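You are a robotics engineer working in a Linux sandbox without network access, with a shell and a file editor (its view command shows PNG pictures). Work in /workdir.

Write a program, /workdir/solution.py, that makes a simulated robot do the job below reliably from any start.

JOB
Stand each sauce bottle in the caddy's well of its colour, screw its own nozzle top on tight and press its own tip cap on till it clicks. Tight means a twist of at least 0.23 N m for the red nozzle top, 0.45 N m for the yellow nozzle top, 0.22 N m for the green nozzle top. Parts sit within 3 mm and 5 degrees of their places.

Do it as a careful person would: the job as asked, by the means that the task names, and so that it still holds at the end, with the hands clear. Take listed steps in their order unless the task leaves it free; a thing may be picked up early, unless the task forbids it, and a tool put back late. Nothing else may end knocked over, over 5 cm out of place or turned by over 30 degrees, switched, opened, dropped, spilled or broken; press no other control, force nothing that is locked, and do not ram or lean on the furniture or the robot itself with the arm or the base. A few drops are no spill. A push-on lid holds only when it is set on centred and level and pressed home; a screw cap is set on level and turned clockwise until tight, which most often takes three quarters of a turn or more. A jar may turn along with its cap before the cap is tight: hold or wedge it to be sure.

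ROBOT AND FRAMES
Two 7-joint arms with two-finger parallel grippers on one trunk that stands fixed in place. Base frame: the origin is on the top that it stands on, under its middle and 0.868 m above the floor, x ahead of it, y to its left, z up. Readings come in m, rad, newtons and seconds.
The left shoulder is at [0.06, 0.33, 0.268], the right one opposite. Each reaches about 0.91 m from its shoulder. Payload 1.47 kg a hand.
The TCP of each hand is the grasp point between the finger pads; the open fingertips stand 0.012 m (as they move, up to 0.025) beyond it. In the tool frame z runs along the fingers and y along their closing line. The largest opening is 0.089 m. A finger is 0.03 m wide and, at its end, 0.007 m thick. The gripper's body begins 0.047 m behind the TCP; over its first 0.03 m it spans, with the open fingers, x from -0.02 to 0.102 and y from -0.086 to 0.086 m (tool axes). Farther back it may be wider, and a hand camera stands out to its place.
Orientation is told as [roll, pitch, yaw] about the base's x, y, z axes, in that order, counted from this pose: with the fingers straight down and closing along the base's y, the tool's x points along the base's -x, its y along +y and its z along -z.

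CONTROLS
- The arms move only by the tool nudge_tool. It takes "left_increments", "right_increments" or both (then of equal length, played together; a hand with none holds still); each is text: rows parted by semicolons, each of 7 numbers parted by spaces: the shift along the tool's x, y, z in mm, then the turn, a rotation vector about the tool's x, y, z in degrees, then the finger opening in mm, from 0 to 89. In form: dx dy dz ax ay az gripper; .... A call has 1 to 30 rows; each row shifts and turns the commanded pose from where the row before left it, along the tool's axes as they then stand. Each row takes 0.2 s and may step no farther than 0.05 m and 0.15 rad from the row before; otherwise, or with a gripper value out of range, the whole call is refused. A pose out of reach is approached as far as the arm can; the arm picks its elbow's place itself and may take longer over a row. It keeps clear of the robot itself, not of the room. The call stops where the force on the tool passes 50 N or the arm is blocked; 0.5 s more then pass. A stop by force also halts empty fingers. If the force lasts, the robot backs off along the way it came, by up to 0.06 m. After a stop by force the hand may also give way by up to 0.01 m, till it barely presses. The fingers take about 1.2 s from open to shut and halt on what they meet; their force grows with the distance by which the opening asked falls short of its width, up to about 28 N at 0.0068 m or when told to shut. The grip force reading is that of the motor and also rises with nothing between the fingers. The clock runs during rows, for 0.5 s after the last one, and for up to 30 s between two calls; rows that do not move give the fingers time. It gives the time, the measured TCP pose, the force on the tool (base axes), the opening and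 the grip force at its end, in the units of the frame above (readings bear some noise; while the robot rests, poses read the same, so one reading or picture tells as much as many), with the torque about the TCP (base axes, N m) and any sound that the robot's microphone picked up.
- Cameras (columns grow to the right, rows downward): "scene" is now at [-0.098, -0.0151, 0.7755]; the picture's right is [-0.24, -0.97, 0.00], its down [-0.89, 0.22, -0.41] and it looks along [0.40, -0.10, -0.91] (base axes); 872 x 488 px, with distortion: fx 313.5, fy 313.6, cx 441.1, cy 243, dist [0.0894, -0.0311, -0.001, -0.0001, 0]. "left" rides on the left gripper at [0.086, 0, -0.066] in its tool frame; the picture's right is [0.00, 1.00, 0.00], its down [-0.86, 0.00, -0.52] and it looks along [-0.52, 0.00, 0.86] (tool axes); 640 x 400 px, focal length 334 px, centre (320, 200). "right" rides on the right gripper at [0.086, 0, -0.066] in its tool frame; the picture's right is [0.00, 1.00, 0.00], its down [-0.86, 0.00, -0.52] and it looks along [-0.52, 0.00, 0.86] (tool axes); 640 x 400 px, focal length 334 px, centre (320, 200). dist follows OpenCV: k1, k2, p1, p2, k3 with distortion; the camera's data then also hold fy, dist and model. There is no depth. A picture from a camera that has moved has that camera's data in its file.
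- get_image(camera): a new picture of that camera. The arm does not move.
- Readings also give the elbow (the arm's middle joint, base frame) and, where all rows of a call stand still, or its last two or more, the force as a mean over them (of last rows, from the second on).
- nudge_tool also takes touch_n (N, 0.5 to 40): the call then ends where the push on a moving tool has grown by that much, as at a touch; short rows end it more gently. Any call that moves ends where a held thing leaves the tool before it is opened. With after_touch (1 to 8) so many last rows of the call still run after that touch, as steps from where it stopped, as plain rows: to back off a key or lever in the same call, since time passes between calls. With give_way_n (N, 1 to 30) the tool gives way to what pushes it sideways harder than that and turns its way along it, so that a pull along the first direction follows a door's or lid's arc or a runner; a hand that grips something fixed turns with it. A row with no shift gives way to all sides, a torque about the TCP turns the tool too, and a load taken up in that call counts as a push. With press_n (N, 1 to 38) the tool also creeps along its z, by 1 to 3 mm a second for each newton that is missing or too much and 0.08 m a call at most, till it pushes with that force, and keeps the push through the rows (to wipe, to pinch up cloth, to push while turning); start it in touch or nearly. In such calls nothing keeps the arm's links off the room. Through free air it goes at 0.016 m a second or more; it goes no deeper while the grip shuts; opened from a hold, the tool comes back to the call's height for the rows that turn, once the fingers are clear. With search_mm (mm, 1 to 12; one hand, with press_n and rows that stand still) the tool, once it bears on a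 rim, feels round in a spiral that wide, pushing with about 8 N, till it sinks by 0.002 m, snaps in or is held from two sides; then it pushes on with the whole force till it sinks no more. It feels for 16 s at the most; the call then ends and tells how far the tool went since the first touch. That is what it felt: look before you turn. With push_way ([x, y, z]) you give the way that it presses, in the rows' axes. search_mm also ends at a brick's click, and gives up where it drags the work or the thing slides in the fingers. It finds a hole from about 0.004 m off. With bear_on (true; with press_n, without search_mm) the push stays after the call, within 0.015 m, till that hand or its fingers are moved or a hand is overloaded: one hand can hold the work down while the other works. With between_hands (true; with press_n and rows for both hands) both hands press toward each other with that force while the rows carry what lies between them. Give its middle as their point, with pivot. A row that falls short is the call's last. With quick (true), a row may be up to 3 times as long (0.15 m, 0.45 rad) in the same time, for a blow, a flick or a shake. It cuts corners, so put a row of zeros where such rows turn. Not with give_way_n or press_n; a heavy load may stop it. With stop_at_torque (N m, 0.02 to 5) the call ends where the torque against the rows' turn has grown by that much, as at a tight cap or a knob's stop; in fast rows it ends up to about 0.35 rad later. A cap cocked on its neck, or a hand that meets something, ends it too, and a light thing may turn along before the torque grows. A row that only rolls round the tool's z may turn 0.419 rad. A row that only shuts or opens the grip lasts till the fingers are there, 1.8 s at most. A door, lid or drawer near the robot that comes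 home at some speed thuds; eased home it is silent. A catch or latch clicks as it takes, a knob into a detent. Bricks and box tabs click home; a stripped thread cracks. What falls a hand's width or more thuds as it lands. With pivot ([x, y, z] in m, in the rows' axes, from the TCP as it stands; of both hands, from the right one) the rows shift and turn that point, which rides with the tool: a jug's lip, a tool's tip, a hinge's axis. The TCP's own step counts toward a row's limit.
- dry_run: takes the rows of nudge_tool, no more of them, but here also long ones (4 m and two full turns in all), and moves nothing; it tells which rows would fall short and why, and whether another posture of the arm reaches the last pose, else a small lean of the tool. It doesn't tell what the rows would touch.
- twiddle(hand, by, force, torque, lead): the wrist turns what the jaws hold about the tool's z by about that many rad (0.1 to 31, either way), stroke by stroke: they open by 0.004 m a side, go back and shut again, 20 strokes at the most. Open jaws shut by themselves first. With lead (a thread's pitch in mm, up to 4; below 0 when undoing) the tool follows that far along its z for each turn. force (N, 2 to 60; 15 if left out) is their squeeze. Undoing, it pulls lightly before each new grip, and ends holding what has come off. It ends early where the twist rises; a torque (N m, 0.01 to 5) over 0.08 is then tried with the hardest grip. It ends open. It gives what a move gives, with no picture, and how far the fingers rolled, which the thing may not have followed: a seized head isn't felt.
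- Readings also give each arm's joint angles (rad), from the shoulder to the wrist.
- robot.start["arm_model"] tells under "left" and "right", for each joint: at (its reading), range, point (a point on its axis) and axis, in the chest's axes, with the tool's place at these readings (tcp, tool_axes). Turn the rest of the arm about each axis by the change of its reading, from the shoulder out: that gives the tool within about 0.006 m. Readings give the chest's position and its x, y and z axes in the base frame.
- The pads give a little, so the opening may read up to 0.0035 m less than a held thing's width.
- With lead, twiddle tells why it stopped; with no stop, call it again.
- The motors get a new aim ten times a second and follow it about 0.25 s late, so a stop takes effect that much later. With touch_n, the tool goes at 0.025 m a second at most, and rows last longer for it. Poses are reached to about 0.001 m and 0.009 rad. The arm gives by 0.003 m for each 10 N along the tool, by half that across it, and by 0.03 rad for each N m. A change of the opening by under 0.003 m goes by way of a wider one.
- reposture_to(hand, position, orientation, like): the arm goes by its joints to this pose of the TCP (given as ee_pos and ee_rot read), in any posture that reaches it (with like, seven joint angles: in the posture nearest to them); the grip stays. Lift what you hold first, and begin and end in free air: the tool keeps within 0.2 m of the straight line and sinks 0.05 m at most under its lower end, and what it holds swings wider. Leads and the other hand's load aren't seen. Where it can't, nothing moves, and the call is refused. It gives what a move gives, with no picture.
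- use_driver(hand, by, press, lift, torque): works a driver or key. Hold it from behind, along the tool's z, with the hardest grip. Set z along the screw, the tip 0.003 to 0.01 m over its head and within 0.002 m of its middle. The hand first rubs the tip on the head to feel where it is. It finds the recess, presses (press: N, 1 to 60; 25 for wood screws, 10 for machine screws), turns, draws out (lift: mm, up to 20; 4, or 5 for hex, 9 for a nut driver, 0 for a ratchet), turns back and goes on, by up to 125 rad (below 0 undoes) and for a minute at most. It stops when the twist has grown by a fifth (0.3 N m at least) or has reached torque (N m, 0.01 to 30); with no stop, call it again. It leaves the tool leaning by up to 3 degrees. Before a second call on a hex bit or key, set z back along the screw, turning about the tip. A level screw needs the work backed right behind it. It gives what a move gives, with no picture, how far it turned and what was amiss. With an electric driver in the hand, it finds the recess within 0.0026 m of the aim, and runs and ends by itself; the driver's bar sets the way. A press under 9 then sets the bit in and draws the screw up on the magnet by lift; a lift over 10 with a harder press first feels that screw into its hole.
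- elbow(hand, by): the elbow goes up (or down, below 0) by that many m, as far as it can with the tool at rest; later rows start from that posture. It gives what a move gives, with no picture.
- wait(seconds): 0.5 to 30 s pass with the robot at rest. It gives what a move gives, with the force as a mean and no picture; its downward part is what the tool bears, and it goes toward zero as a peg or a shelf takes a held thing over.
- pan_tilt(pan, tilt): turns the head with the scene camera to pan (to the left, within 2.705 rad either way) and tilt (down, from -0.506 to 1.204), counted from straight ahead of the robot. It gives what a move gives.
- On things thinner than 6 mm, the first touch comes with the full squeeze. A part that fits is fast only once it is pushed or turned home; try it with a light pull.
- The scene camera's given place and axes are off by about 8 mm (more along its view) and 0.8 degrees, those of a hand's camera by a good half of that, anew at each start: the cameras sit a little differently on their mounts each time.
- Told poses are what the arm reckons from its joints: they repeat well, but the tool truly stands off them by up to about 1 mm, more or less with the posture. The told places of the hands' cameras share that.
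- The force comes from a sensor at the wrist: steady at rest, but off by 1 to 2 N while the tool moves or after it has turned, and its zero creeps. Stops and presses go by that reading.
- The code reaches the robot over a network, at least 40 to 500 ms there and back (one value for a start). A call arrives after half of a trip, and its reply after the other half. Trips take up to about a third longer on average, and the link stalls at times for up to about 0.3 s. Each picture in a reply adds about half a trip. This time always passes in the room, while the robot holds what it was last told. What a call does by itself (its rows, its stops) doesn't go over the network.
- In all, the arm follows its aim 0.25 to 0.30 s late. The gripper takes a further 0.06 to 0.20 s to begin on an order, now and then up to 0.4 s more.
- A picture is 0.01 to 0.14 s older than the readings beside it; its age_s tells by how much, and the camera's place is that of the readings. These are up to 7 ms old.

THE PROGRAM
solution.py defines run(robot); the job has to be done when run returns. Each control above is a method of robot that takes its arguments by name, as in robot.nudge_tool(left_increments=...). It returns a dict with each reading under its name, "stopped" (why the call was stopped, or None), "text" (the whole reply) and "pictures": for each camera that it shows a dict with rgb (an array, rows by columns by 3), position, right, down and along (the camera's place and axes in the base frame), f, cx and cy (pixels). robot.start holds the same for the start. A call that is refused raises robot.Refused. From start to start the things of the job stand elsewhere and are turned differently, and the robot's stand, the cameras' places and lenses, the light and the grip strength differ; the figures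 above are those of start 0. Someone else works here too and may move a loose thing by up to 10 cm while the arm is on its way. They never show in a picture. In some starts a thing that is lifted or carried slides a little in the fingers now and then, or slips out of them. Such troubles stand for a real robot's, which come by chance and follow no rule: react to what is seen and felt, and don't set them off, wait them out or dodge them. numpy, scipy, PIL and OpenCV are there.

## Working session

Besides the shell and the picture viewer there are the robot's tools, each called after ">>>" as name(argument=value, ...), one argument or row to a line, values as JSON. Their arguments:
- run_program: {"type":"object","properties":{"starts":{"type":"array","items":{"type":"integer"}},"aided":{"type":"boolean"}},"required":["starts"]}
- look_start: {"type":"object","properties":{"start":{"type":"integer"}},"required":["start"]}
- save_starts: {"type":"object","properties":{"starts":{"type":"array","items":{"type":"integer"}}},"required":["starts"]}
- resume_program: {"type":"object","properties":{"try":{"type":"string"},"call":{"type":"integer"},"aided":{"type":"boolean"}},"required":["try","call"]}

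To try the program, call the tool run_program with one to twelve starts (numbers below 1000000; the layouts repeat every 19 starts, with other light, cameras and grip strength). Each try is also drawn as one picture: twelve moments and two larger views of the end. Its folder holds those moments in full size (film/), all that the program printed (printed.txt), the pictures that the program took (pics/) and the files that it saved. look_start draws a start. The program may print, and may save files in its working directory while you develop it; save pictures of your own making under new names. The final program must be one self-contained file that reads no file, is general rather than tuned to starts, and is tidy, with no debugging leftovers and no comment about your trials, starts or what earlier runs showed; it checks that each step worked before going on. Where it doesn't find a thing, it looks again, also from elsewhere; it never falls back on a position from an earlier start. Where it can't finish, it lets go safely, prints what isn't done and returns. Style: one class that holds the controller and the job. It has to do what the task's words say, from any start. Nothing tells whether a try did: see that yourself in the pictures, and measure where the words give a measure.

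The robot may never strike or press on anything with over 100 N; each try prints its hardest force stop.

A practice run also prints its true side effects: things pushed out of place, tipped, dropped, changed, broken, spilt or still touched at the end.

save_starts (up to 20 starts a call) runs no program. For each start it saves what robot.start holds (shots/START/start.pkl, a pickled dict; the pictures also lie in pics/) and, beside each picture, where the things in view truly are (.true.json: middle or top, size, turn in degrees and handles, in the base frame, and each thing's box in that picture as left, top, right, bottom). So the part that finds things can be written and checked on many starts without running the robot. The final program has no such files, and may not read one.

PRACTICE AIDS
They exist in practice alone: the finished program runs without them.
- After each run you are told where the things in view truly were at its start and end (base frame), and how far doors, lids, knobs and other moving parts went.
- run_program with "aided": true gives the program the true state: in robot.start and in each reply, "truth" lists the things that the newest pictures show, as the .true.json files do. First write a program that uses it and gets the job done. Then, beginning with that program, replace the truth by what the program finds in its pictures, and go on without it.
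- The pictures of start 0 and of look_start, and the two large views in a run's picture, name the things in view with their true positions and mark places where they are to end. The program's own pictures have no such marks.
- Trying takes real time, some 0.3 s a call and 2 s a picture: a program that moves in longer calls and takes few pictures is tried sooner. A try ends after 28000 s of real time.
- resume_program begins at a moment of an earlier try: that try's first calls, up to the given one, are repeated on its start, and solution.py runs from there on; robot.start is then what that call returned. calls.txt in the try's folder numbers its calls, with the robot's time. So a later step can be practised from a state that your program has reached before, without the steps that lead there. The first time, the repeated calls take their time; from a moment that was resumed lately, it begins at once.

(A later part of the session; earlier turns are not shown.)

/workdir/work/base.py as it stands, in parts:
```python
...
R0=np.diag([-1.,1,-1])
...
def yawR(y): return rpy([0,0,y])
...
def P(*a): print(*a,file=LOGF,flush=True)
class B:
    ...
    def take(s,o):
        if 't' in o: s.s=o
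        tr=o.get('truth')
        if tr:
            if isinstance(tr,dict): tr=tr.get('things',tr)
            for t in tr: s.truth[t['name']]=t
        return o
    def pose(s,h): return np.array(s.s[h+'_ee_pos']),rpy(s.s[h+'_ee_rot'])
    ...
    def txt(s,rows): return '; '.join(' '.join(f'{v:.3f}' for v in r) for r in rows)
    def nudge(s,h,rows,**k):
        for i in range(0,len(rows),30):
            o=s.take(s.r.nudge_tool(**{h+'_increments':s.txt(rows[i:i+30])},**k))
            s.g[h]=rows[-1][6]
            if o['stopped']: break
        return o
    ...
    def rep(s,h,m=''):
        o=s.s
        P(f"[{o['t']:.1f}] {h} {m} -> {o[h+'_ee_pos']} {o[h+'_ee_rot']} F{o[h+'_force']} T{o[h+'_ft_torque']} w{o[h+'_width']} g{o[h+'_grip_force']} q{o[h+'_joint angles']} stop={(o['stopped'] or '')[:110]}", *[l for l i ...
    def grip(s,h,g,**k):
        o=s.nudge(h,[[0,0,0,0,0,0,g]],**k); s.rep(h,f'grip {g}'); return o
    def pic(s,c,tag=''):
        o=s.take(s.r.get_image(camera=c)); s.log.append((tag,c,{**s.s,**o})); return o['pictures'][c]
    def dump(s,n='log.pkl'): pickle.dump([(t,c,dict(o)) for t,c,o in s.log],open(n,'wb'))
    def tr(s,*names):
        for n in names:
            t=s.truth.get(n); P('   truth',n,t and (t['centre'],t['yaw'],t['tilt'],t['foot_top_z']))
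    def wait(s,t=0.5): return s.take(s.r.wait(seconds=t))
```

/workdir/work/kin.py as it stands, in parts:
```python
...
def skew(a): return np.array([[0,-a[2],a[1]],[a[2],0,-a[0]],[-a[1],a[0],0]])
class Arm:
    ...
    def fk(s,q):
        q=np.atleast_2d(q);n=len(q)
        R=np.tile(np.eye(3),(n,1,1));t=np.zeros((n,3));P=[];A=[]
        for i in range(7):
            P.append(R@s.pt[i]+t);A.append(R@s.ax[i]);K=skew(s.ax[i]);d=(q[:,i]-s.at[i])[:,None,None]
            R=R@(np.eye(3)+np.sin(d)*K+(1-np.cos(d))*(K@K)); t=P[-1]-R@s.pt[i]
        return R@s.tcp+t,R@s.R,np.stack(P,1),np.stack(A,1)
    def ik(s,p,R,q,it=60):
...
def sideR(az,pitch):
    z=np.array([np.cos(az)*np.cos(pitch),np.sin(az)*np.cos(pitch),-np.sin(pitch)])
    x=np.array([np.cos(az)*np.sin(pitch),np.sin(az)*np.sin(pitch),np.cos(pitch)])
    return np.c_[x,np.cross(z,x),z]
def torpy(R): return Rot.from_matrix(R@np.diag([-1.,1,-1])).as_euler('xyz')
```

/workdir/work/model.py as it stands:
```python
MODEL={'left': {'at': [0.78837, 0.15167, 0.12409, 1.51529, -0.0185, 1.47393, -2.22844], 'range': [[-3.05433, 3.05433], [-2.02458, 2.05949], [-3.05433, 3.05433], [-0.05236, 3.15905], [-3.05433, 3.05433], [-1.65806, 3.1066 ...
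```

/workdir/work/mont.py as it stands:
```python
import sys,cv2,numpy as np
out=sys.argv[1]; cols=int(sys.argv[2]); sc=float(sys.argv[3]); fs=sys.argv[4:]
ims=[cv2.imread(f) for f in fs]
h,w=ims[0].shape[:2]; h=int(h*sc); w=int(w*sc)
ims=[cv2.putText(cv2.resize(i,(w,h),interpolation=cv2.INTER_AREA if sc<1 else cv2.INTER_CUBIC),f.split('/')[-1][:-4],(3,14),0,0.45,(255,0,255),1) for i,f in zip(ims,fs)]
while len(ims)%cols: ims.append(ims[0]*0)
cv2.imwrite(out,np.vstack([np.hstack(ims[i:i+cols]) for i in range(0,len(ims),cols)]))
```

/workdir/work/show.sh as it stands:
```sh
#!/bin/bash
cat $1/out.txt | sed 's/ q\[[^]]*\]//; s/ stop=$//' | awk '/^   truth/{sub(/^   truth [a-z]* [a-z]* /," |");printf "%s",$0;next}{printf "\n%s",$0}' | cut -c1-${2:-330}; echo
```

```bash
cd /workdir; work/show.sh runs/010_start5 | grep -E "push|grip 0|0.222" | sed 's/right //; s/ g2[0-9.]*//' | cut -d' ' -f2-; ls runs/010_start5/pics/*.png | xargs -n1 basename | tr '\n' ' '; python3 work/mont.py work/m.png 3 0.7 $(ls runs/010_start5/pics/*right.png | sed -n '2p;3p;4p;7p;8p;11p;12p;13p;$p')
```

```text
left grip 80 -> [0.2849, -0.2224, 0.1021] [0.038, 1.475, 1.608] F[0.3, 1.1, 0.8] T[0.1, 0.01, -0.04] w0.08 g0.1
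grip 0 -> [0.2646, -0.4485, 0.0283] [-0.003, -0.004, 2.597] F[0.8, 0.8, 0.3] T[-0.13, 0.13, 0.01] w0.0168 |cap ([0.265, -0.449, 0.011], 139.0, 0, [0.0, 0.021])
go [ 0.285 -0.229  0.222] -> [0.2848, -0.2292, 0.2217] [-0.002, -0.002, -2.785] F[0.6, 0.5, -0.1] T[-0.08, 0.09, 0.02] w0.0168 |cap ([0.285, -0.229, 0.204], -169.0, 0, [0.194, 0.215]) |top ([0.285, -0.229, 0.162], 176.0, 0, [0.137, 0.187])
push -> [0.2848, -0.229, 0.2196] [-0.002, -0.002, -2.785] F[0.8, 0.7, -0.1] T[-0.11, 0.11, 0.01] w0.0168 |cap ([0.285, -0.229, 0.202], -169.0, 0, [0.191, 0.213]) |top ([0.285, -0.229, 0.162], 176.0, 0, [0.137, 0.187])
push -> [0.2849, -0.2291, 0.2179] [-0.002, -0.002, -2.785] F[0.7, 0.9, -0.5] T[-0.14, 0.09, 0.02] w0.0168 |cap ([0.285, -0.229, 0.2], -169.0, 0, [0.19, 0.211]) |top ([0.285, -0.229, 0.162], 176.0, 0, [0.137, 0.187])
push -> [0.285, -0.2289, 0.2164] [-0.002, -0.002, -2.785] F[0.7, 0.5, -0.3] T[-0.08, 0.11, 0.01] w0.0168 |cap ([0.285, -0.229, 0.199], -169.0, 0, [0.188, 0.209]) |top ([0.285, -0.229, 0.162], 176.0, 0, [0.137, 0.187])
push -> [0.2848, -0.2291, 0.214] [-0.002, -0.002, -2.785] F[0.8, 0.8, -0.1] T[-0.13, 0.11, 0.01] w0.0168 |cap ([0.285, -0.229, 0.196], -169.0, 0, [0.186, 0.207]) |top ([0.285, -0.229, 0.162], 176.0, 0, [0.137, 0.187])
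push -> [0.2847, -0.229, 0.2116] [-0.002, -0.002, -2.785] F[0.7, 1.0, 0.0] T[-0.15, 0.1, 0.01] w0.0168 |cap ([0.285, -0.229, 0.194], -169.0, 0, [0.184, 0.205]) |top ([0.285, -0.229, 0.162], 176.0, 0, [0.137, 0.187])
push -> [0.2847, -0.2292, 0.2099] [-0.002, -0.002, -2.785] F[0.6, 0.8, -0.1] T[-0.13, 0.09, 0.01] w0.0168 |cap ([0.285, -0.229, 0.192], -169.0, 0, [0.181, 0.203]) |top ([0.285, -0.229, 0.162], 176.0, 0, [0.137, 0.187])
push -> [0.2847, -0.2291, 0.2085] [-0.002, -0.002, -2.785] F[0.5, 0.7, -0.1] T[-0.11, 0.07, 0.01] w0.0168 |cap ([0.285, -0.229, 0.191], -169.0, 0, [0.18, 0.201]) |top ([0.285, -0.229, 0.162], 176.0, 0, [0.137, 0.187])
push -> [0.2848, -0.2292, 0.2065] [-0.002, -0.002, -2.785] F[0.6, 0.6, 0.0] T[-0.08, 0.09, 0.01] w0.0168 |cap ([0.285, -0.229, 0.189], -169.0, 0, [0.178, 0.199]) |top ([0.285, -0.229, 0.162], 176.0, 0, [0.137, 0.187])
push -> [0.285, -0.2293, 0.2046] [-0.002, -0.002, -2.785] F[0.6, 0.7, 0.2] T[-0.11, 0.09, 0.01] w0.0168 |cap ([0.285, -0.229, 0.187], -169.0, 0, [0.176, 0.197]) |top ([0.285, -0.229, 0.162], 176.0, 0, [0.137, 0.187])
push -> [0.2848, -0.2289, 0.2022] [-0.002, -0.002, -2.785] F[0.4, 0.6, -0.3] T[-0.09, 0.07, 0.01] w0.0168 |cap ([0.286, -0.229, 0.185], -169.0, 0, [0.174, 0.195]) |top ([0.285, -0.229, 0.162], 176.0, 0, [0.137, 0.187])
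push -> [0.2848, -0.2292, 0.2] [-0.002, -0.002, -2.785] F[0.9, 0.7, 0.2] T[-0.11, 0.12, 0.01] w0.0168 |cap ([0.285, -0.229, 0.182], -169.0, 0, [0.172, 0.193]) |top ([0.285, -0.229, 0.162], 176.0, 0, [0.137, 0.187])
push -> [0.2854, -0.2291, 0.1994] [-0.002, -0.002, -2.785] F[0.3, 0.2, 2.6] T[-0.1, 0.08, 0.02] w0.0168 |cap ([0.286, -0.229, 0.182], -169.0, 0, [0.171, 0.192]) |top ([0.285, -0.229, 0.162], 176.0, 0, [0.137, 0.187])
push -> [0.2858, -0.2295, 0.1996] [-0.002, 0.0, -2.785] F[-0.1, 0.9, 6.2] T[-0.13, 0.14, 0.01] w0.0168 |cap ([0.286, -0.229, 0.182], -169.0, 0, [0.171, 0.192]) |top ([0.286, -0.229, 0.162], 176.0, 0, [0.137, 0.187])
push -> [0.2862, -0.229, 0.1995] [0.0, 0.004, -2.785] F[0.3, -0.1, 9.6] T[-0.17, 0.16, 0.01] w0.0168 |cap ([0.287, -0.229, 0.182], -169.0, 0, [0.171, 0.192]) |top ([0.286, -0.229, 0.162], 176.0, 0, [0.137, 0.187])
push -> [0.2869, -0.2282, 0.1994] [0.0, 0.005, -2.785] F[0.4, -0.8, 12.9] T[-0.19, 0.21, 0.01] w0.0168 |cap ([0.287, -0.228, 0.182], -169.0, 1, [0.171, 0.192]) |top ([0.287, -0.228, 0.162], 176.0, 1, [0.137, 0.188])
push -> [0.2874, -0.2284, 0.1994] [0.0, 0.009, -2.786] F[0.1, -0.6, 16.4] T[-0.2, 0.2, 0.01] w0.0168 |cap ([0.288, -0.228, 0.182], -169.0, 1, [0.171, 0.192]) |top ([0.288, -0.228, 0.162], 176.0, 1, [0.137, 0.188])
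157_left.png 162_left.png 165_left.png 171_left.png 173_left.png 174_scene.png 181_right.png 187_right.png 192_right.png 198_right.png 203_right.png 208_right.png 211_right.png 214_right.png 218_right.png 223_right.png 228_right.png 231_right.png 233_right.png 235_right.png 237_right.png 239_right.png 241_right.png 243_right.png 245_right.png 247_right.png 249_right.png 251_right.png 253_right.png 255_right.png 257_right.png 260_right.png 262_right.png 
```

View /workdir/work/m.png

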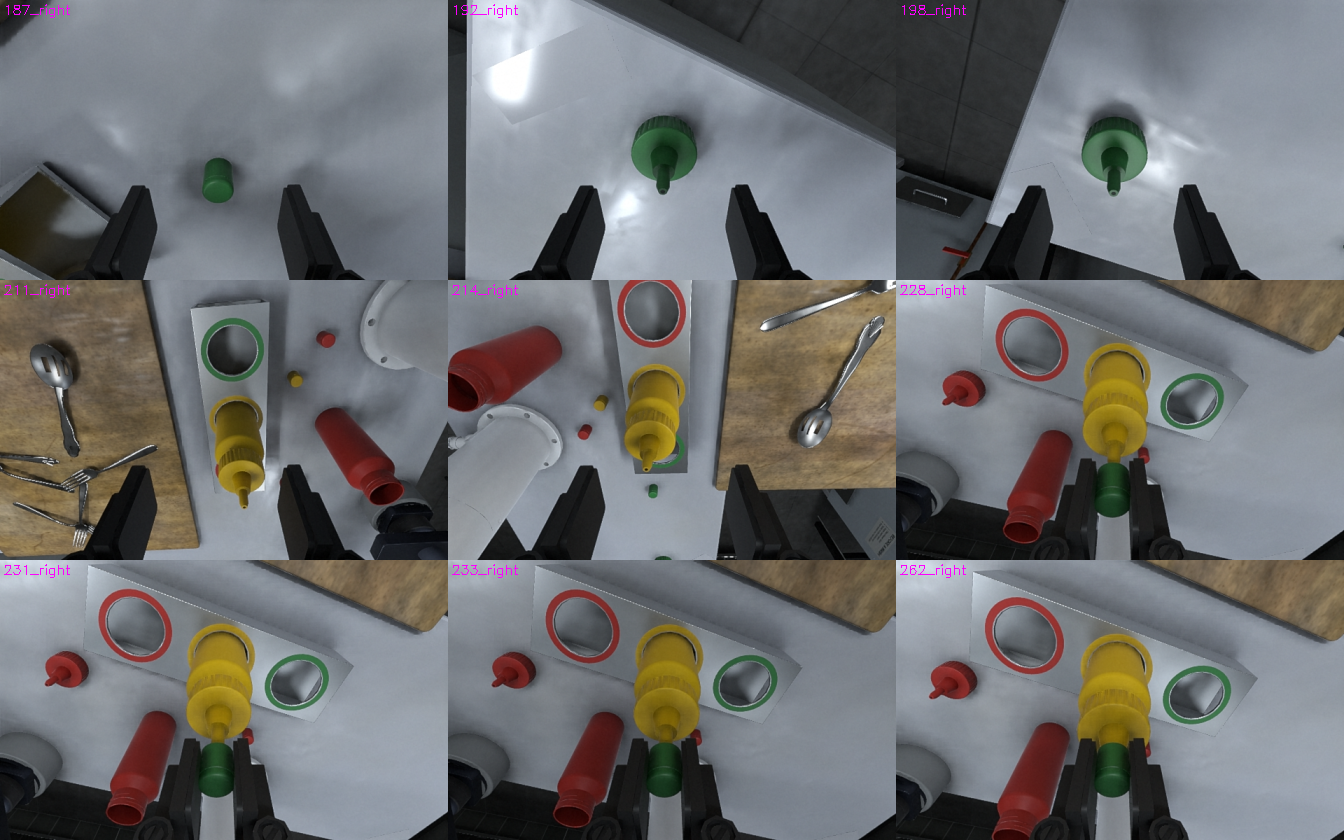

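```bash
cd /workdir; tail -2 runs/010_start5/calls.txt; cat > work/e3.py <<'E'
def run(robot):
    b=B(robot); b.g['right']=0
    T_='yellow nozzle top'
    for k in range(9):
        p,R=b.pose('right'); d=R.T@(np.array([0.285,-0.229,p[2]])-p)*1000
        b.nudge('right',[[d[0]*0.4,d[1]*0.4,1,0,0,0,0]]*2); b.rep('right','push'); b.pic('right'); b.tr('green tip cap',T_)
        if b.s['right_force'][2]>40: break
    b.nudge('right',[[0,0,-5,0,0,0,0]]*4); b.rep('right','back')
    for k in range(7):
        b.nudge('right',[[0,0,-1.5,0,0,0,0]]*2); b.rep('right','pull'); b.pic('right'); b.tr('green tip cap',T_)
E
cat work/base.py work/kin.py work/model.py work/e3.py > solution.py
```

```text
227 295.7 s nudge_tool
228 295.8 s get_image
```

>>> resume_program(
  try="010_start5",
  call=227,
  aided=true,
)

```text
start 5: the program ran to its end; ended at 314 s after 33 calls; force stops 0; side effects: yellow sauce nozzle is still touched; green sauce tip is still touched; picture: runs/011_start5/film.png
truly, at the start (base frame, m): red sauce bottle middle [0.136, -0.185, 0.073], turned 6.0 degrees; yellow sauce bottle middle [0.318, 0.096, 0.073], turned -12.0 degrees; green sauce bottle middle [0.161, 0.13, 0.073], turned 33.0 degrees; red nozzle top middle [0.188, -0.058, 0.025], turned 81.0 degrees; red tip cap middle [0.167, -0.314, 0.011], turned 45.0 degrees; yellow nozzle top middle [0.213, -0.569, 0.025], turned 37.0 degrees; yellow tip cap middle [0.201, -0.264, 0.011], turned 7.0 degrees; green nozzle top middle [0.273, -0.705, 0.025], turned 123.0 degrees; green tip cap middle [0.265, -0.448, 0.011], turned 140.0 degrees; fork middle [0.498, -0.134, 0.022], turned 20.0 degrees; bottle caddy middle [0.285, -0.23, 0.026], turned -90.0 degrees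; fork middle [0.59, -0.021, 0.025], turned 68.0 degrees; slotted spoon middle [0.53, -0.247, 0.022], turned -105.0 degrees; large wooden board middle [0.605, -0.163, 0.006], turned -90.0 degrees; fork middle [0.641, -0.002, 0.022], turned 144.0 degrees; fork middle [0.658, -0.125, 0.022], turned -34.0 degrees
truly, at the end (base frame, m): red sauce bottle middle [0.136, -0.185, 0.073], turned 6.0 degrees; yellow sauce bottle middle [0.282, -0.231, 0.106], turned -48.0 degrees; green sauce bottle middle [0.161, 0.13, 0.073], turned 33.0 degrees; red nozzle top middle [0.188, -0.058, 0.025], turned 81.0 degrees; red tip cap middle [0.167, -0.314, 0.011], turned 45.0 degrees; yellow nozzle top middle [0.28, -0.231, 0.189], turned 173.0 degrees; yellow tip cap middle [0.201, -0.264, 0.011], turned 7.0 degrees; green nozzle top middle [0.273, -0.705, 0.025], turned 123.0 degrees; green tip cap middle [0.28, -0.231, 0.208], turned -173.0 degrees; bottle caddy middle [0.285, -0.23, 0.026], turned -90.0 degrees; slotted spoon middle [0.53, -0.247, 0.022], turned -105.0 degrees; fork middle [0.498, -0.134, 0.022], turned 20.0 degrees; large wooden board middle [0.605, -0.163, 0.006], turned -90.0 degrees; fork middle [0.59, -0.021, 0.025], turned 68.0 degrees; fork middle [0.641, -0.002, 0.022], turned 144.0 degrees; fork middle [0.658, -0.125, 0.022], turned -34.0 degrees
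```

```bash
cd /workdir; work/show.sh runs/011_start5 | sed 's/right //; s/ g2[0-9.]*//; s/ T\[[^]]*\]//' | cut -d' ' -f2- | head -13
```

```text
push -> [0.2868, -0.2283, 0.199] [-0.002, 0.012, -2.784] F[-0.6, 0.4, 19.8] w0.0168 |cap ([0.288, -0.228, 0.182], -169.0, 1, [0.171, 0.192]) |top ([0.287, -0.228, 0.162], 176.0, 1, [0.137, 0.187])
push -> [0.2861, -0.2283, 0.199] [-0.002, 0.018, -2.786] F[0.2, 0.2, 22.9] w0.0168 |cap ([0.287, -0.228, 0.182], -170.0, 0, [0.171, 0.192]) |top ([0.286, -0.228, 0.162], 176.0, 0, [0.137, 0.187])
push -> [0.2858, -0.2284, 0.1983] [-0.002, 0.019, -2.784] F[0.3, 0.1, 24.5] w0.0168 |cap ([0.287, -0.228, 0.182], -170.0, 0, [0.171, 0.192]) |top ([0.286, -0.228, 0.162], 175.0, 0, [0.137, 0.187])
push -> [0.2851, -0.2288, 0.1968] [-0.002, 0.021, -2.784] F[0.6, 1.0, 24.2] w0.0168 |cap ([0.286, -0.229, 0.182], -170.0, 0, [0.171, 0.192]) |top ([0.286, -0.229, 0.162], 175.0, 0, [0.137, 0.187])
push -> [0.2851, -0.2292, 0.1947] [-0.002, 0.021, -2.784] F[0.6, 1.2, 24.8] w0.0168 |cap ([0.286, -0.229, 0.181], -171.0, 0, [0.171, 0.192]) |top ([0.286, -0.229, 0.162], 175.0, 0, [0.137, 0.187])
push -> [0.2852, -0.2291, 0.1933] [-0.002, 0.021, -2.784] F[0.8, 1.6, 25.8] w0.0164 |cap ([0.286, -0.229, 0.181], -172.0, 0, [0.171, 0.192]) |top ([0.286, -0.229, 0.162], 174.0, 0, [0.137, 0.187])
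push -> [0.2847, -0.2291, 0.1913] [-0.002, 0.023, -2.784] F[0.9, 0.8, 25.5] w0.0164 |cap ([0.286, -0.229, 0.181], -172.0, 0, [0.171, 0.192]) |top ([0.285, -0.229, 0.162], 174.0, 0, [0.137, 0.187])
push -> [0.2853, -0.2293, 0.1889] [-0.002, 0.021, -2.784] F[0.6, 1.2, 25.7] w0.0164 |cap ([0.286, -0.229, 0.181], -173.0, 0, [0.171, 0.192]) |top ([0.286, -0.229, 0.162], 174.0, 0, [0.137, 0.187])
push -> [0.285, -0.2285, 0.186] [-0.002, 0.019, -2.784] F[0.7, 0.4, 24.3] w0.0164 |cap ([0.286, -0.228, 0.181], -173.0, 0, [0.171, 0.192]) |top ([0.285, -0.228, 0.162], 173.0, 0, [0.137, 0.187])
back -> [0.2789, -0.2313, 0.1916] [-0.002, -0.002, -2.785] F[0.5, 0.6, -0.3] w0.0164
pull -> [0.2788, -0.2314, 0.1948] [-0.002, -0.002, -2.785] F[1.0, 0.8, -0.8] w0.0164 |cap ([0.28, -0.231, 0.19], -173.0, 1, [0.179, 0.201]) |top ([0.28, -0.231, 0.17], 173.0, 2, [0.145, 0.196])
pull -> [0.2791, -0.2309, 0.198] [-0.002, -0.002, -2.784] F[0.4, 0.6, -0.3] w0.0164 |cap ([0.28, -0.231, 0.193], -173.0, 1, [0.183, 0.204]) |top ([0.28, -0.231, 0.173], 173.0, 2, [0.148, 0.199])
```

```bash
cd /workdir; cat > work/e4.py <<'E'
def tiltR(yaw,t): return yawR(yaw)@Rot.from_rotvec([0,t,0]).as_matrix()
def run(robot):
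    b=B(robot)
    A={h:Arm(robot.start['arm_model'][h]) for h in ['left','right']}
    def rp(h,p,R,seed):
        q,e=A[h].ik(np.array(p),R,np.array(seed)); P('plan',np.round(q[0],3),e)
        b.take(robot.reposture_to(hand=h,position=list(p),orientation=torpy(R).tolist(),like=q[0].tolist())); b.rep(h,'repost')
    def dry(h,p,R):
        rows=b.rows(h,np.array(p),R,step=5,rs=10)
        return robot.dry_run(**{h+'_increments':b.txt(rows)})['text']
    rp('left',[0.35,0.3,0.3],yawR(3.1),[0,-0.3,0,2.2,0,1.3,0])
    rp('right',[0.40,-0.33,0.2],yawR(3.14),[0,-0.5,0,2.5,0,1.2,0])
    import time
    for z in [0.028,0.11,0.2]:
      for t in [0,0.26,0.52]:
        for r in [0.10,0.13,0.16,0.19,0.22]:
            R=tiltR(3.14,-t); t0=time.time()
            P(z,t,r,np.round(R[:,2],2),dry('right',[0.06+r,-0.33,z],R)[:260],round(time.time()-t0,1))
E
cat work/base.py work/kin.py work/e4.py > solution.py
```

```text
(no output)
```

>>> run_program(
  starts=[5],
)

```text
start 5: the program ran to its end; ended at 9 s after 47 calls; force stops 0; side effects: none; picture: runs/012_start5/film.png
truly, at the start (base frame, m): red sauce bottle middle [0.136, -0.185, 0.073], turned 6.0 degrees; yellow sauce bottle middle [0.318, 0.096, 0.073], turned -12.0 degrees; green sauce bottle middle [0.161, 0.13, 0.073], turned 33.0 degrees; red nozzle top middle [0.188, -0.058, 0.025], turned 81.0 degrees; red tip cap middle [0.167, -0.314, 0.011], turned 45.0 degrees; yellow nozzle top middle [0.213, -0.569, 0.025], turned 37.0 degrees; yellow tip cap middle [0.201, -0.264, 0.011], turned 7.0 degrees; green nozzle top middle [0.273, -0.705, 0.025], turned 123.0 degrees; green tip cap middle [0.265, -0.448, 0.011], turned 140.0 degrees; fork middle [0.498, -0.134, 0.022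], turned 20.0 degrees; bottle caddy middle [0.285, -0.23, 0.026], turned -90.0 degrees; fork middle [0.59, -0.021, 0.025], turned 68.0 degrees; slotted spoon middle [0.53, -0.247, 0.022], turned -105.0 degrees; large wooden board middle [0.605, -0.163, 0.006], turned -90.0 degrees; fork middle [0.641, -0.002, 0.022], turned 144.0 degrees; fork middle [0.658, -0.125, 0.022], turned -34.0 degrees
truly, at the end (base frame, m): red sauce bottle middle [0.136, -0.185, 0.073], turned 6.0 degrees; yellow sauce bottle middle [0.318, 0.096, 0.073], turned -12.0 degrees; green sauce bottle middle [0.161, 0.13, 0.073], turned 33.0 degrees; red nozzle top middle [0.188, -0.058, 0.025], turned 81.0 degrees; red tip cap middle [0.167, -0.314, 0.011], turned 45.0 degrees; yellow nozzle top middle [0.213, -0.569, 0.025], turned 37.0 degrees; yellow tip cap middle [0.201, -0.264, 0.011], turned 7.0 degrees; green nozzle top middle [0.273, -0.705, 0.025], turned 123.0 degrees; green tip cap middle [0.265, -0.448, 0.011], turned 140.0 degrees; slotted spoon middle [0.53, -0.247, 0.022], turned -105.0 degrees; bottle caddy middle [0.285, -0.23, 0.026], turned -90.0 degrees; fork middle [0.498, -0.134, 0.022], turned 20.0 degrees; large wooden board middle [0.605, -0.163, 0.006], turned -90.0 degrees; fork middle [0.658, -0.125, 0.022], turned -34.0 degrees; spoon middle [0.678, -0.172, 0.018], turned -15.0 degrees; fork middle [0.59, -0.021, 0.025], turned 68.0 degrees
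```

```bash
cd /workdir; cut -c1-330 runs/012_start5/out.txt | sed 's/right hand would fall short: //' | tail -45 | grep -v "every row" | cut -c1-260
```

```text
0.028 0 0.1 [ 0.  0. -1.] row 1 (row 1: joint 2, 4 at its end (1 is at the shoulder); short by 0.073 m and 0.0 rad; no clear posture reaches the last pose from here; it does with the tool turned by [-0.367, 0.367, 0.0] rad about the base axes) 1.7
0.028 0 0.13 [ 0.  0. -1.] row 1 (row 1: joint 4 at its end (1 is at the shoulder); short by 0.051 m and 0.0 rad; another posture of the arm reaches the last pose) 0.4
0.028 0 0.16 [ 0.  0. -1.] row 1 (row 1: joint 4 at its end (1 is at the shoulder); short by 0.025 m and 0.0 rad; another posture of the arm reaches the last pose) 0.4
0.028 0.26 0.1 [-0.26  0.   -0.97] row 1 (row 1: the arm would meet the robot's body; short by 0.015 m and 0.017 rad; no clear posture reaches the last pose from here; it does with the tool turned by [-0.175, 0.192, 0.052] rad about the base axes) 0.6
0.11 0 0.1 [ 0.  0. -1.] row 1 (row 1: joint 2, 4 at its end (1 is at the shoulder); short by 0.025 m and 0.0 rad; no clear posture reaches the last pose from here; it does with the tool turned by [0.0, 0.262, 0.0] rad about the base axes) 0.7
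0.2 0 0.1 [ 0.  0. -1.] row 1 (row 1: the arm would meet the robot's body; short by 0.026 m and 0.0 rad; no clear posture reaches the last pose from here; it does with the tool turned by [0.0, 0.262, 0.0] rad about the base axes) 0.5
```

```bash
cd /workdir; cat > work/e4.py <<'E'
def run(robot):
    b=B(robot)
    A={h:Arm(robot.start['arm_model'][h]) for h in ['left','right']}
    def rq(h,q):
        p,R,_,_=A[h].fk(np.array(q))
        try: b.take(robot.reposture_to(hand=h,position=p[0].tolist(),orientation=torpy(R[0]).tolist(),like=list(q))); b.rep(h,'repost')
        except robot.Refused as e: P('refused',h,q,e)
    def look(h,eye,at,seed):
        eye=np.array(eye);a=np.array(at)-eye;a/=np.linalg.norm(a); r=np.cross(a,[0,0,1.]);r/=np.linalg.norm(r);d=np.cross(a,r)
        C=np.c_[r,d,a]; T=np.array([[0,1,0],[-0.856,0,-0.517],[-0.517,0,0.856]]).T
        R=C@T.T; p=eye-R@np.array([0.086,0,-0.066])
        rs=np.random.default_rng(0)
        q,e=A[h].ik(p,R,np.array(seed)+rs.normal(0,0.8,(60,7)));q=q[e<1e-4]; q=q[np.argmin(np.abs(q-seed).sum(1))]; rq(h,q)
    look('left',[0.25,0.35,0.55],[0.25,-0.33,0.35],[0.7,-0.8,0,2.0,2.5,0.8,-2.6])
    for q in [[0,-0.3,0,1.6,0,1.2,0],[0,-0.3,0,1.6,0,1.2,1.57],[1.2,-0.7,0,2.2,0,1.4,0],[-1.9,-0.5,0,2.0,0,1.3,0]]:
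        rq('right',q); b.wait(); b.pic('left'); b.pic('scene')
    rq('left',[0.0,-0.3,0,1.6,0,1.2,0])
    look('right',[0.25,-0.35,0.55],[0.25,0.33,0.35],[0.7,-0.8,0,2.0,2.5,0.8,-2.6])
    for q in [[0,-0.3,0,1.6,0,1.2,0],[1.0,-0.7,0,2.2,0,1.4,1.57]]:
        rq('left',q); b.wait(); b.pic('right'); b.pic('scene')
    rq('left',[0.0,-0.3,0,1.6,0,1.2,0])
    look('right',[0.45,-0.25,0.35],[0,0,0.2],[0.2,0,0,2.0,1.5,1.5,-2.0]); b.wait(); b.pic('right')
    look('right',[0.0,-0.2,0.45],[0,0,0.2],[0.2,0,0,2.0,1.5,1.5,-2.0]); b.wait(); b.pic('right')
    b.dump()
E
cat work/base.py work/kin.py work/e4.py > solution.py
```

```text
(no output)
```

>>> run_program(
  starts=[5],
  aided=true,
)

```text
start 5: the program ran to its end; ended at 43 s after 34 calls; force stops 0; side effects: none; picture: runs/013_start5/film.png
truly, at the start (base frame, m): red sauce bottle middle [0.136, -0.185, 0.073], turned 6.0 degrees; yellow sauce bottle middle [0.318, 0.096, 0.073], turned -12.0 degrees; green sauce bottle middle [0.161, 0.13, 0.073], turned 33.0 degrees; red nozzle top middle [0.188, -0.058, 0.025], turned 81.0 degrees; red tip cap middle [0.167, -0.314, 0.011], turned 45.0 degrees; yellow nozzle top middle [0.213, -0.569, 0.025], turned 37.0 degrees; yellow tip cap middle [0.201, -0.264, 0.011], turned 7.0 degrees; green nozzle top middle [0.273, -0.705, 0.025], turned 123.0 degrees; green tip cap middle [0.265, -0.448, 0.011], turned 140.0 degrees; fork middle [0.498, -0.134, 0.022], turned 20.0 degrees; bottle caddy middle [0.285, -0.23, 0.026], turned -90.0 degrees; fork middle [0.59, -0.021, 0.025], turned 68.0 degrees; slotted spoon middle [0.53, -0.247, 0.022], turned -105.0 degrees; large wooden board middle [0.605, -0.163, 0.006], turned -90.0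 degrees; fork middle [0.641, -0.002, 0.022], turned 144.0 degrees; fork middle [0.658, -0.125, 0.022], turned -34.0 degrees
truly, at the end (base frame, m): red sauce bottle middle [0.136, -0.185, 0.073], turned 6.0 degrees; yellow sauce bottle middle [0.318, 0.096, 0.073], turned -12.0 degrees; green sauce bottle middle [0.161, 0.13, 0.073], turned 33.0 degrees; red nozzle top middle [0.188, -0.058, 0.025], turned 81.0 degrees; yellow tip cap middle [0.201, -0.264, 0.011], turned 7.0 degrees; green nozzle top middle [0.273, -0.705, 0.025], turned 123.0 degrees; bottle caddy middle [0.285, -0.23, 0.026], turned -90.0 degrees
```

```bash
cd /workdir; grep refused runs/013_start5/out.txt; cat > work/ovl.py <<'E'
import sys; sys.path.insert(0,'work')
from kin import *
import cv2
exec(open('work/model.py').read())
exec(open('work/caps.py').read())
def proj(c,X):
    d=X-c['position']; z=d@c['along']; x=d@c['right']/z; y=d@c['down']/z
    if 'dist' in c:
        r2=x*x+y*y; k=1+c['dist'][0]*r2+c['dist'][1]*r2*r2; x=x*k;y=y*k
    return np.c_[c['cx']+c['f']*x,c['cy']+c['f']*y],z
sph=np.random.default_rng(0).normal(size=(300,3)); sph/=np.linalg.norm(sph,axis=1)[:,None]
def frames(a,q):
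    def F(q):
        R=np.eye(3);t=np.zeros(3);o=[(R,t)]
        for i in range(7):
            Pp=R@a.pt[i]+t;K=skew(a.ax[i]);d=q[i]-a.at[i]
            R=R@(np.eye(3)+np.sin(d)*K+(1-np.cos(d))*(K@K)); t=Pp-R@a.pt[i]; o.append((R,t))
        return o
    return [(R@R0.T,t-R@R0.T@t0) for (R,t),(R0,t0) in zip(F(q),F(np.zeros(7)))]
L=pickle.load(open(sys.argv[1],'rb')); ims=[]
for k in map(int,sys.argv[2:]):
    t,cn,o=L[k]; c=o['pictures'][cn]; im=np.ascontiguousarray(c['rgb'][:,:,::-1]); S=1.25 if cn!='scene' else 1.0
    im=cv2.resize(im,None,fx=S,fy=S,interpolation=cv2.INTER_CUBIC)
    items=[(np.array(p0),np.array(p1),r,(255,0,255)) for p0,p1,r in FIXED]
    for h in ['left','right']:
        if h==cn: continue
        a=Arm(MODEL[h]); Fr=frames(a,np.array(o[h+'_joint angles']))
        for l,p0,p1,r in CAPS:
            R,t=Fr[l]; m=np.array([1,MIR[h],1])
            items.append((R@(a.pt[0]+m*p0)+t,R@(a.pt[0]+m*p1)+t,r,[(0,0,255),(0,200,0),(255,0,0)][l%3]))
    for p0,p1,r,col in items:
        X=np.vstack([p0+r*sph,p1+r*sph]); u,z=proj(c,X)
        if z.min()<0.08 or np.abs(u).max()>1100: continue
        cv2.polylines(im,[cv2.convexHull((u*S).astype(np.int32))],True,col,1,cv2.LINE_AA)
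    o_=np.zeros((500,800,3),np.uint8); x0=36 if cn=='scene' else 0; o_[:im.shape[0]]=im[:500,x0:x0+800]; ims.append(o_)
cv2.imwrite('work/m.png',np.vstack([np.hstack(ims[i:i+2]) for i in range(0,len(ims),2)]))
E
cat > work/caps.py <<'E'
MIR={'left':1,'right':1}
FIXED=[((-0.0,0,0),(0,0,0.03),0.04),((-0.06,0,0.1),(-0.12,0,0.7),0.025)]
CAPS=[(0,(0,0,-0.268),(0,0,-0.12),0.055),(1,(0,0,-0.11),(0,0,0),0.05),(1,(0,-0.01,0),(0,0.03,0),0.055),
(2,(0,0.07,0),(0,0.06,0.08),0.047),(2,(0,0.06,0.08),(0,0,0.17),0.048),(3,(0,0,0.19),(0.0525,-0.02,0.293),0.047),
(4,(0.0525,-0.06,0.293),(-0.025,0,0.42),0.045),(5,(-0.025,0,0.45),(-0.025,0.06,0.6355),0.038),(6,(-0.025,0,0.6355),(-0.101,0,0.66),0.04),(6,(-0.101,0,0.66),(-0.101,0,0.71),0.04),(7,(-0.101,0,0.73),(-0.101,0,0.80),0.04)]
E
python3 work/ovl.py runs/013_start5/log.pkl 0 4 6 8 10 12
```

```text
refused left [-0.11876601 -0.80722129 -0.63728337  2.67983635  1.20355903  2.03617405
refused right [-0.11826788 -0.80670897 -0.63791493  2.6795491   1.20293137  2.036118
```

View /workdir/work/m.png

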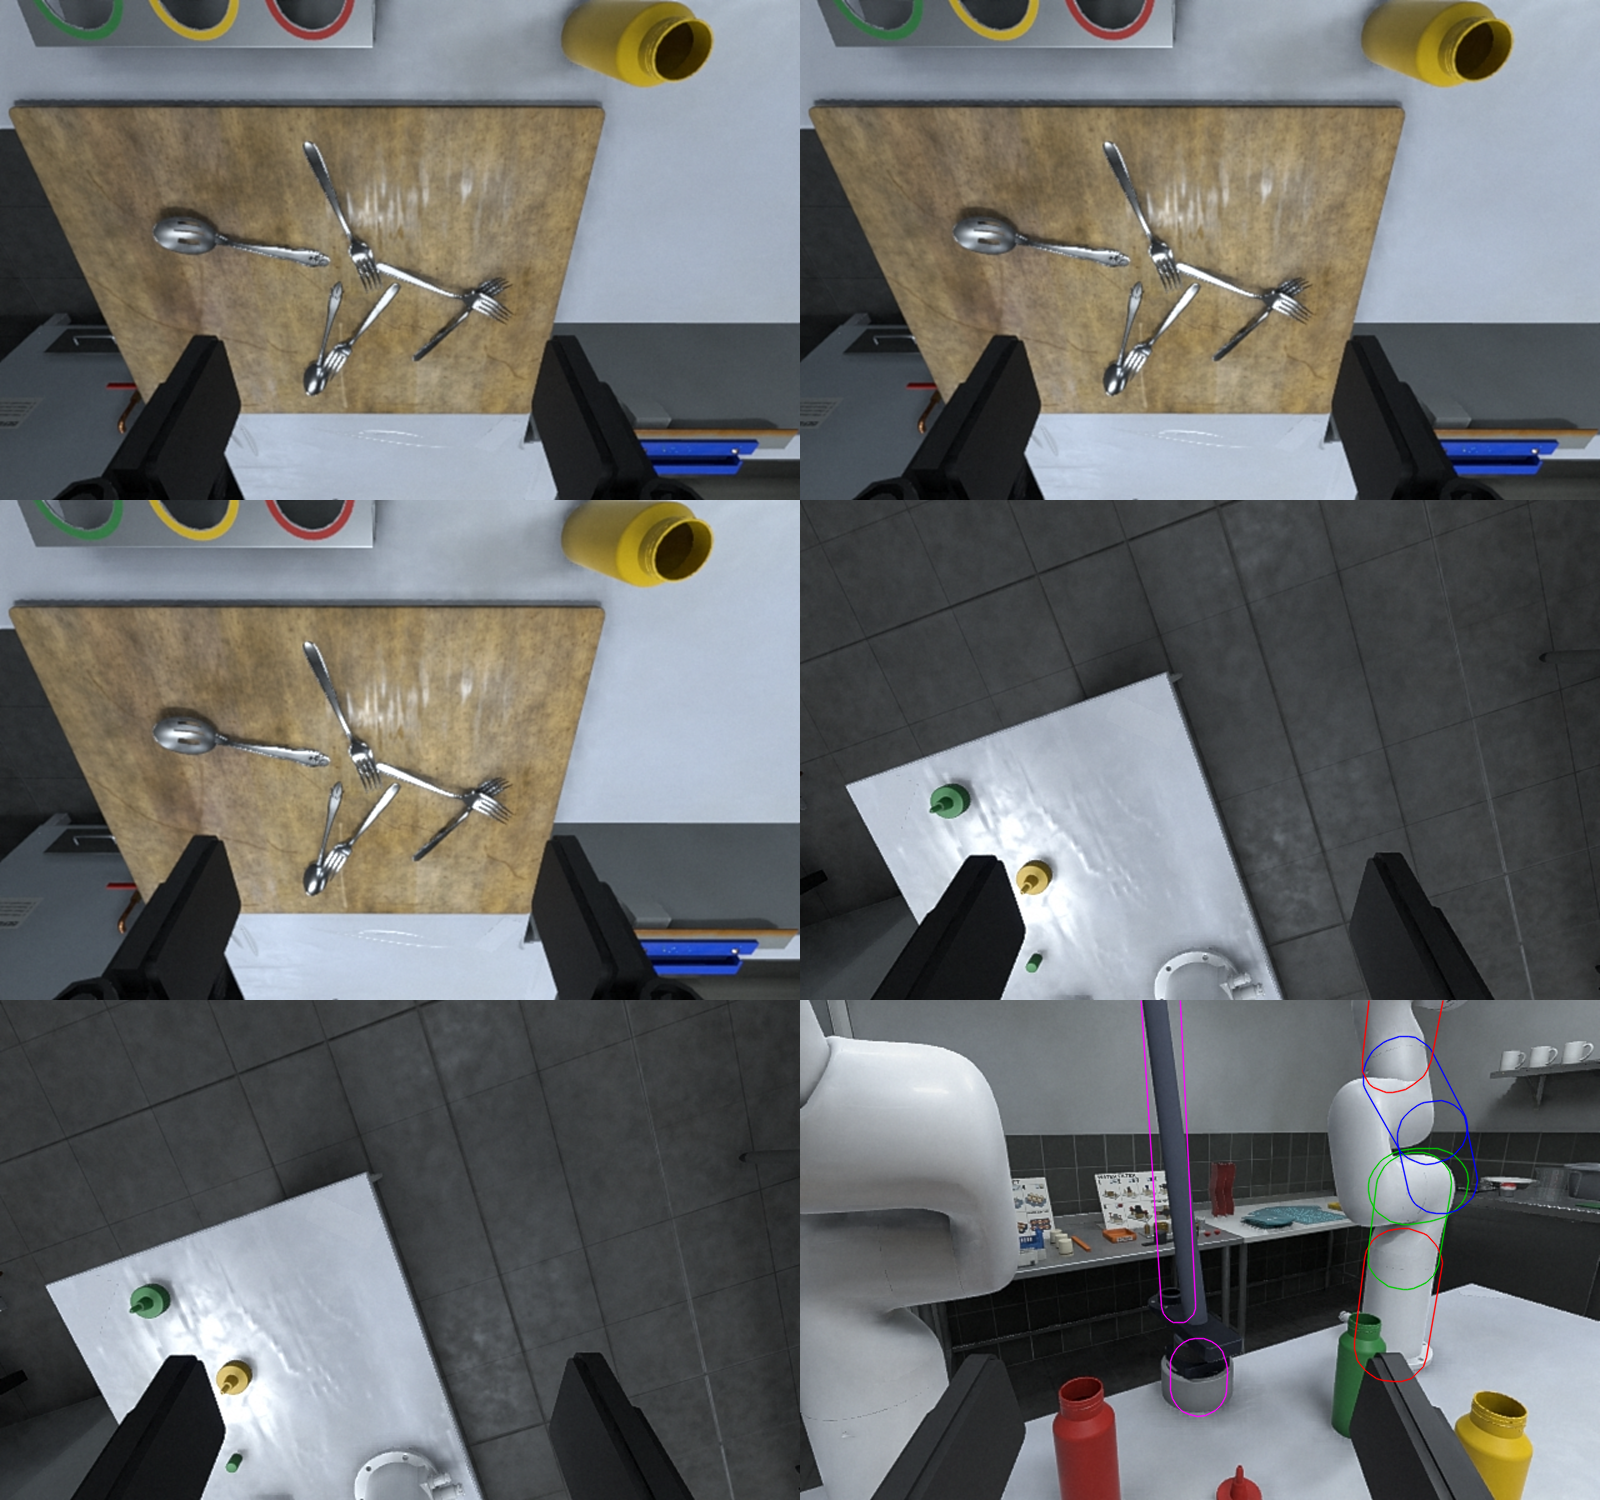

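```bash
cd /workdir; grep -A1 refused runs/013_start5/out.txt | grep -v "^refused"|cut -c1-200; sed -i "s/'left':1/'left':-1/" work/caps.py; python3 work/ovl.py runs/013_start5/log.pkl 1 3 5 7 11 13
```

```text
 -1.859596  ] it found no way there; nothing moved
--
 -1.86010731] it found no way there; nothing moved
```

View /workdir/work/m.png

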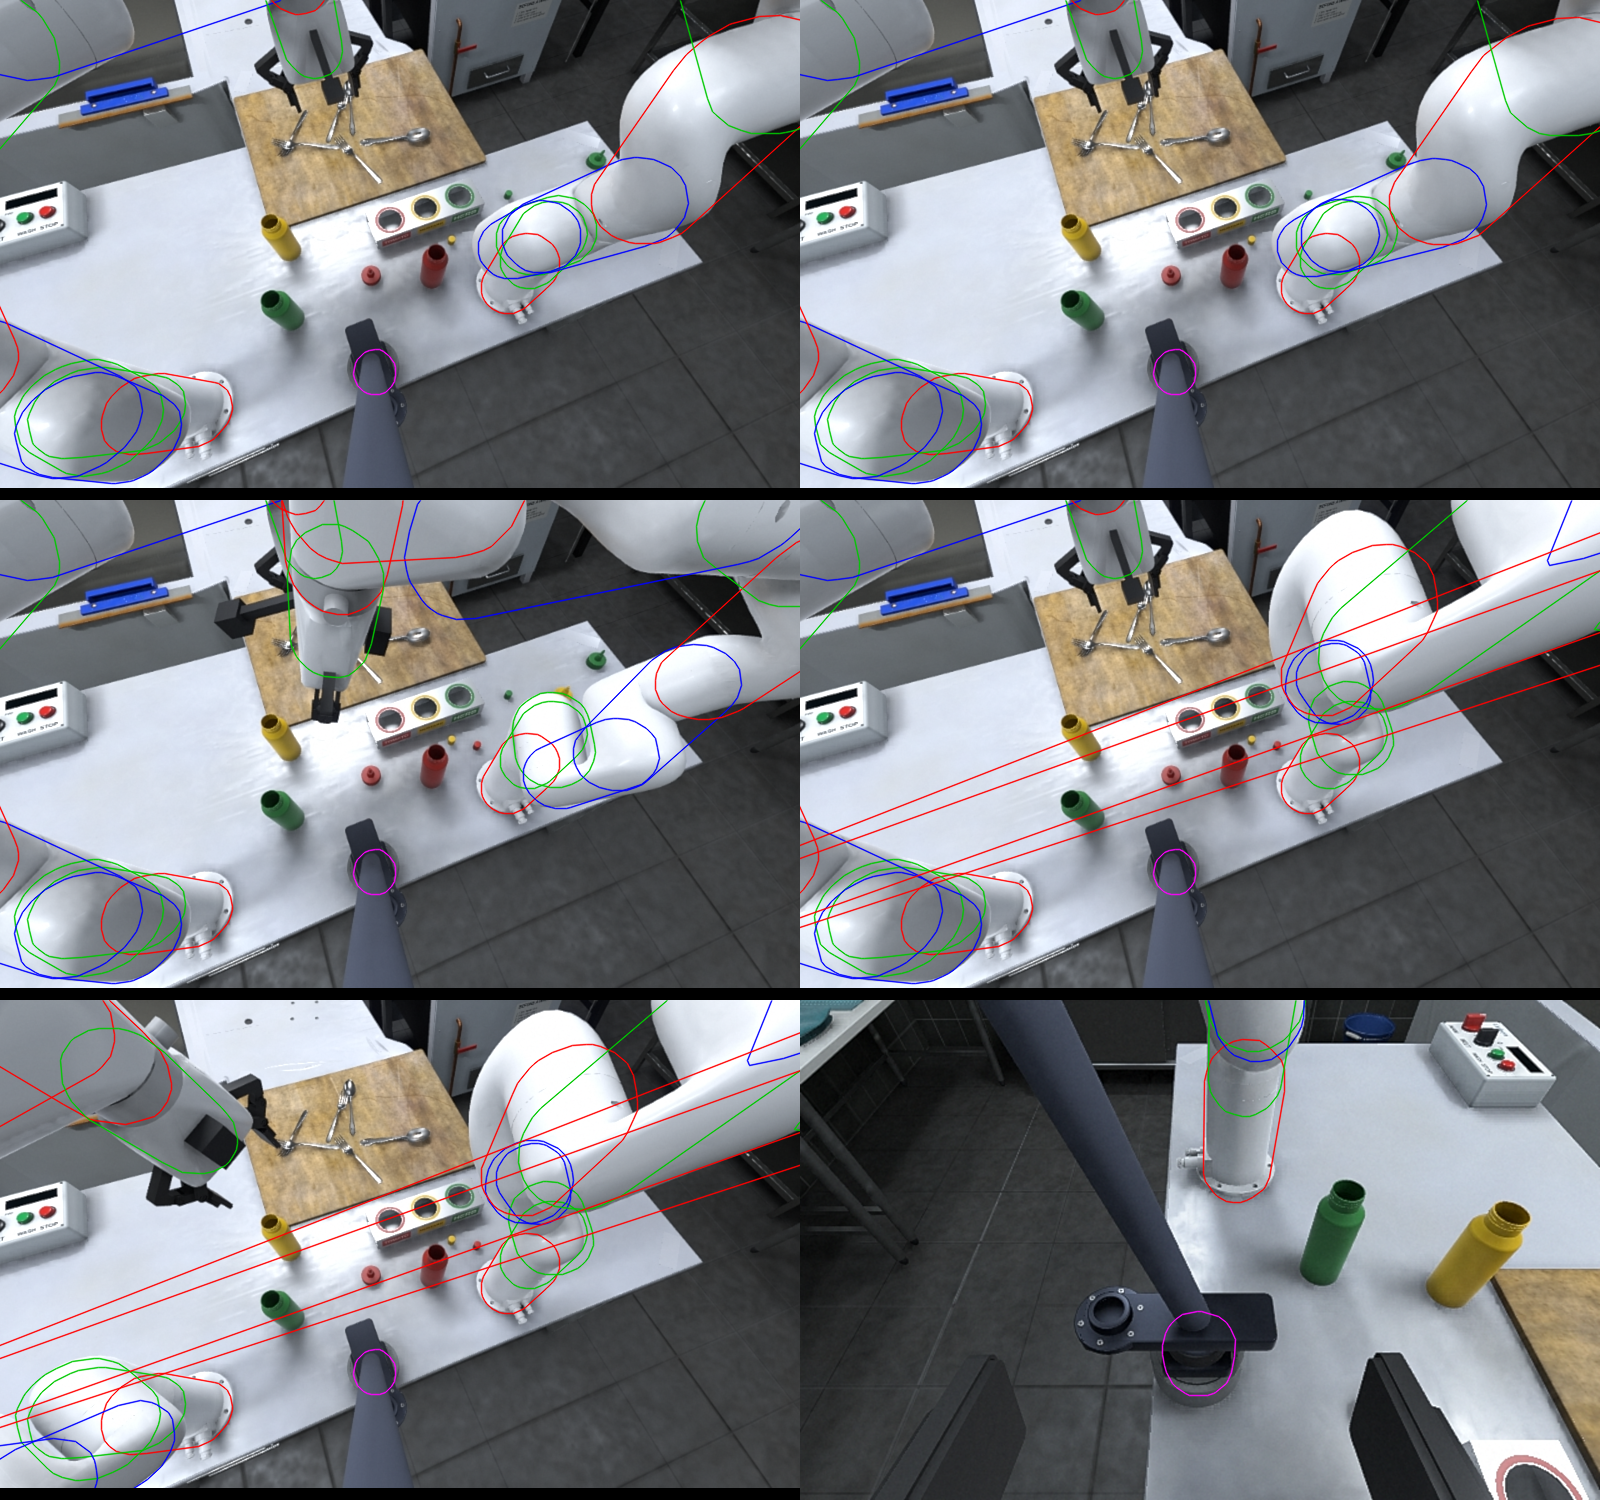

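```bash
cd /workdir; cat > work/e4.py <<'E'
def run(robot):
    b=B(robot)
    A={h:Arm(robot.start['arm_model'][h]) for h in ['left','right']}
    def rq(h,q):
        p,R,_,_=A[h].fk(np.array(q))
        try: b.take(robot.reposture_to(hand=h,position=p[0].tolist(),orientation=torpy(R[0]).tolist(),like=list(q))); b.rep(h,'repost')
        except robot.Refused as e: P('refused',h,np.round(q,2).tolist(),e)
    def rp(h,p,R,seed):
        q,e=A[h].ik(np.array(p),R,np.array(seed)); P('plan',np.round(q[0],3),e); rq(h,q[0])
    rp('left',[0.35,0.1,0.27],yawR(2.0),[0.5,-0.37,0.14,2.28,0.06,1.23,-0.52])
    rp('left',[0.33,-0.10,0.25],sideR(-np.pi/2,0.09),[0.7,0.3,0.4,2.3,2.3,1.3,-2.7])
    rp('left',[0.36,-0.16,0.25],sideR(-np.pi/2,-0.3),[0.7,0.3,0.4,2.3,2.3,1.3,-2.7])
    for y,g in [(np.pi,89),(np.pi/2,89),(np.pi/2,43),(np.pi*1.5,0)]:
        rp('right',[0.36,-0.42,0.16],yawR(y),[-0.3,-0.6,0,2.6,0,1.0,np.pi-0.3-y]); b.grip('right',g); b.wait(); b.pic('left')
    rp('left',[0.36,0.0,0.42],sideR(-np.pi/2-0.2,-0.45),[0.7,0.0,0.4,2.3,2.3,1.3,-2.7])
    for q in [[0,-0.3,0,2.0,0,1.2,0],[-1.57,-0.1,0,2.0,0,1.0,0],[1.0,-0.9,0,2.7,0,1.3,0]]:
        rq('right',q); b.wait(); b.pic('left'); b.pic('scene')
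    b.dump()
E
cat work/base.py work/kin.py work/e4.py > solution.py
```

```text
(no output)
```

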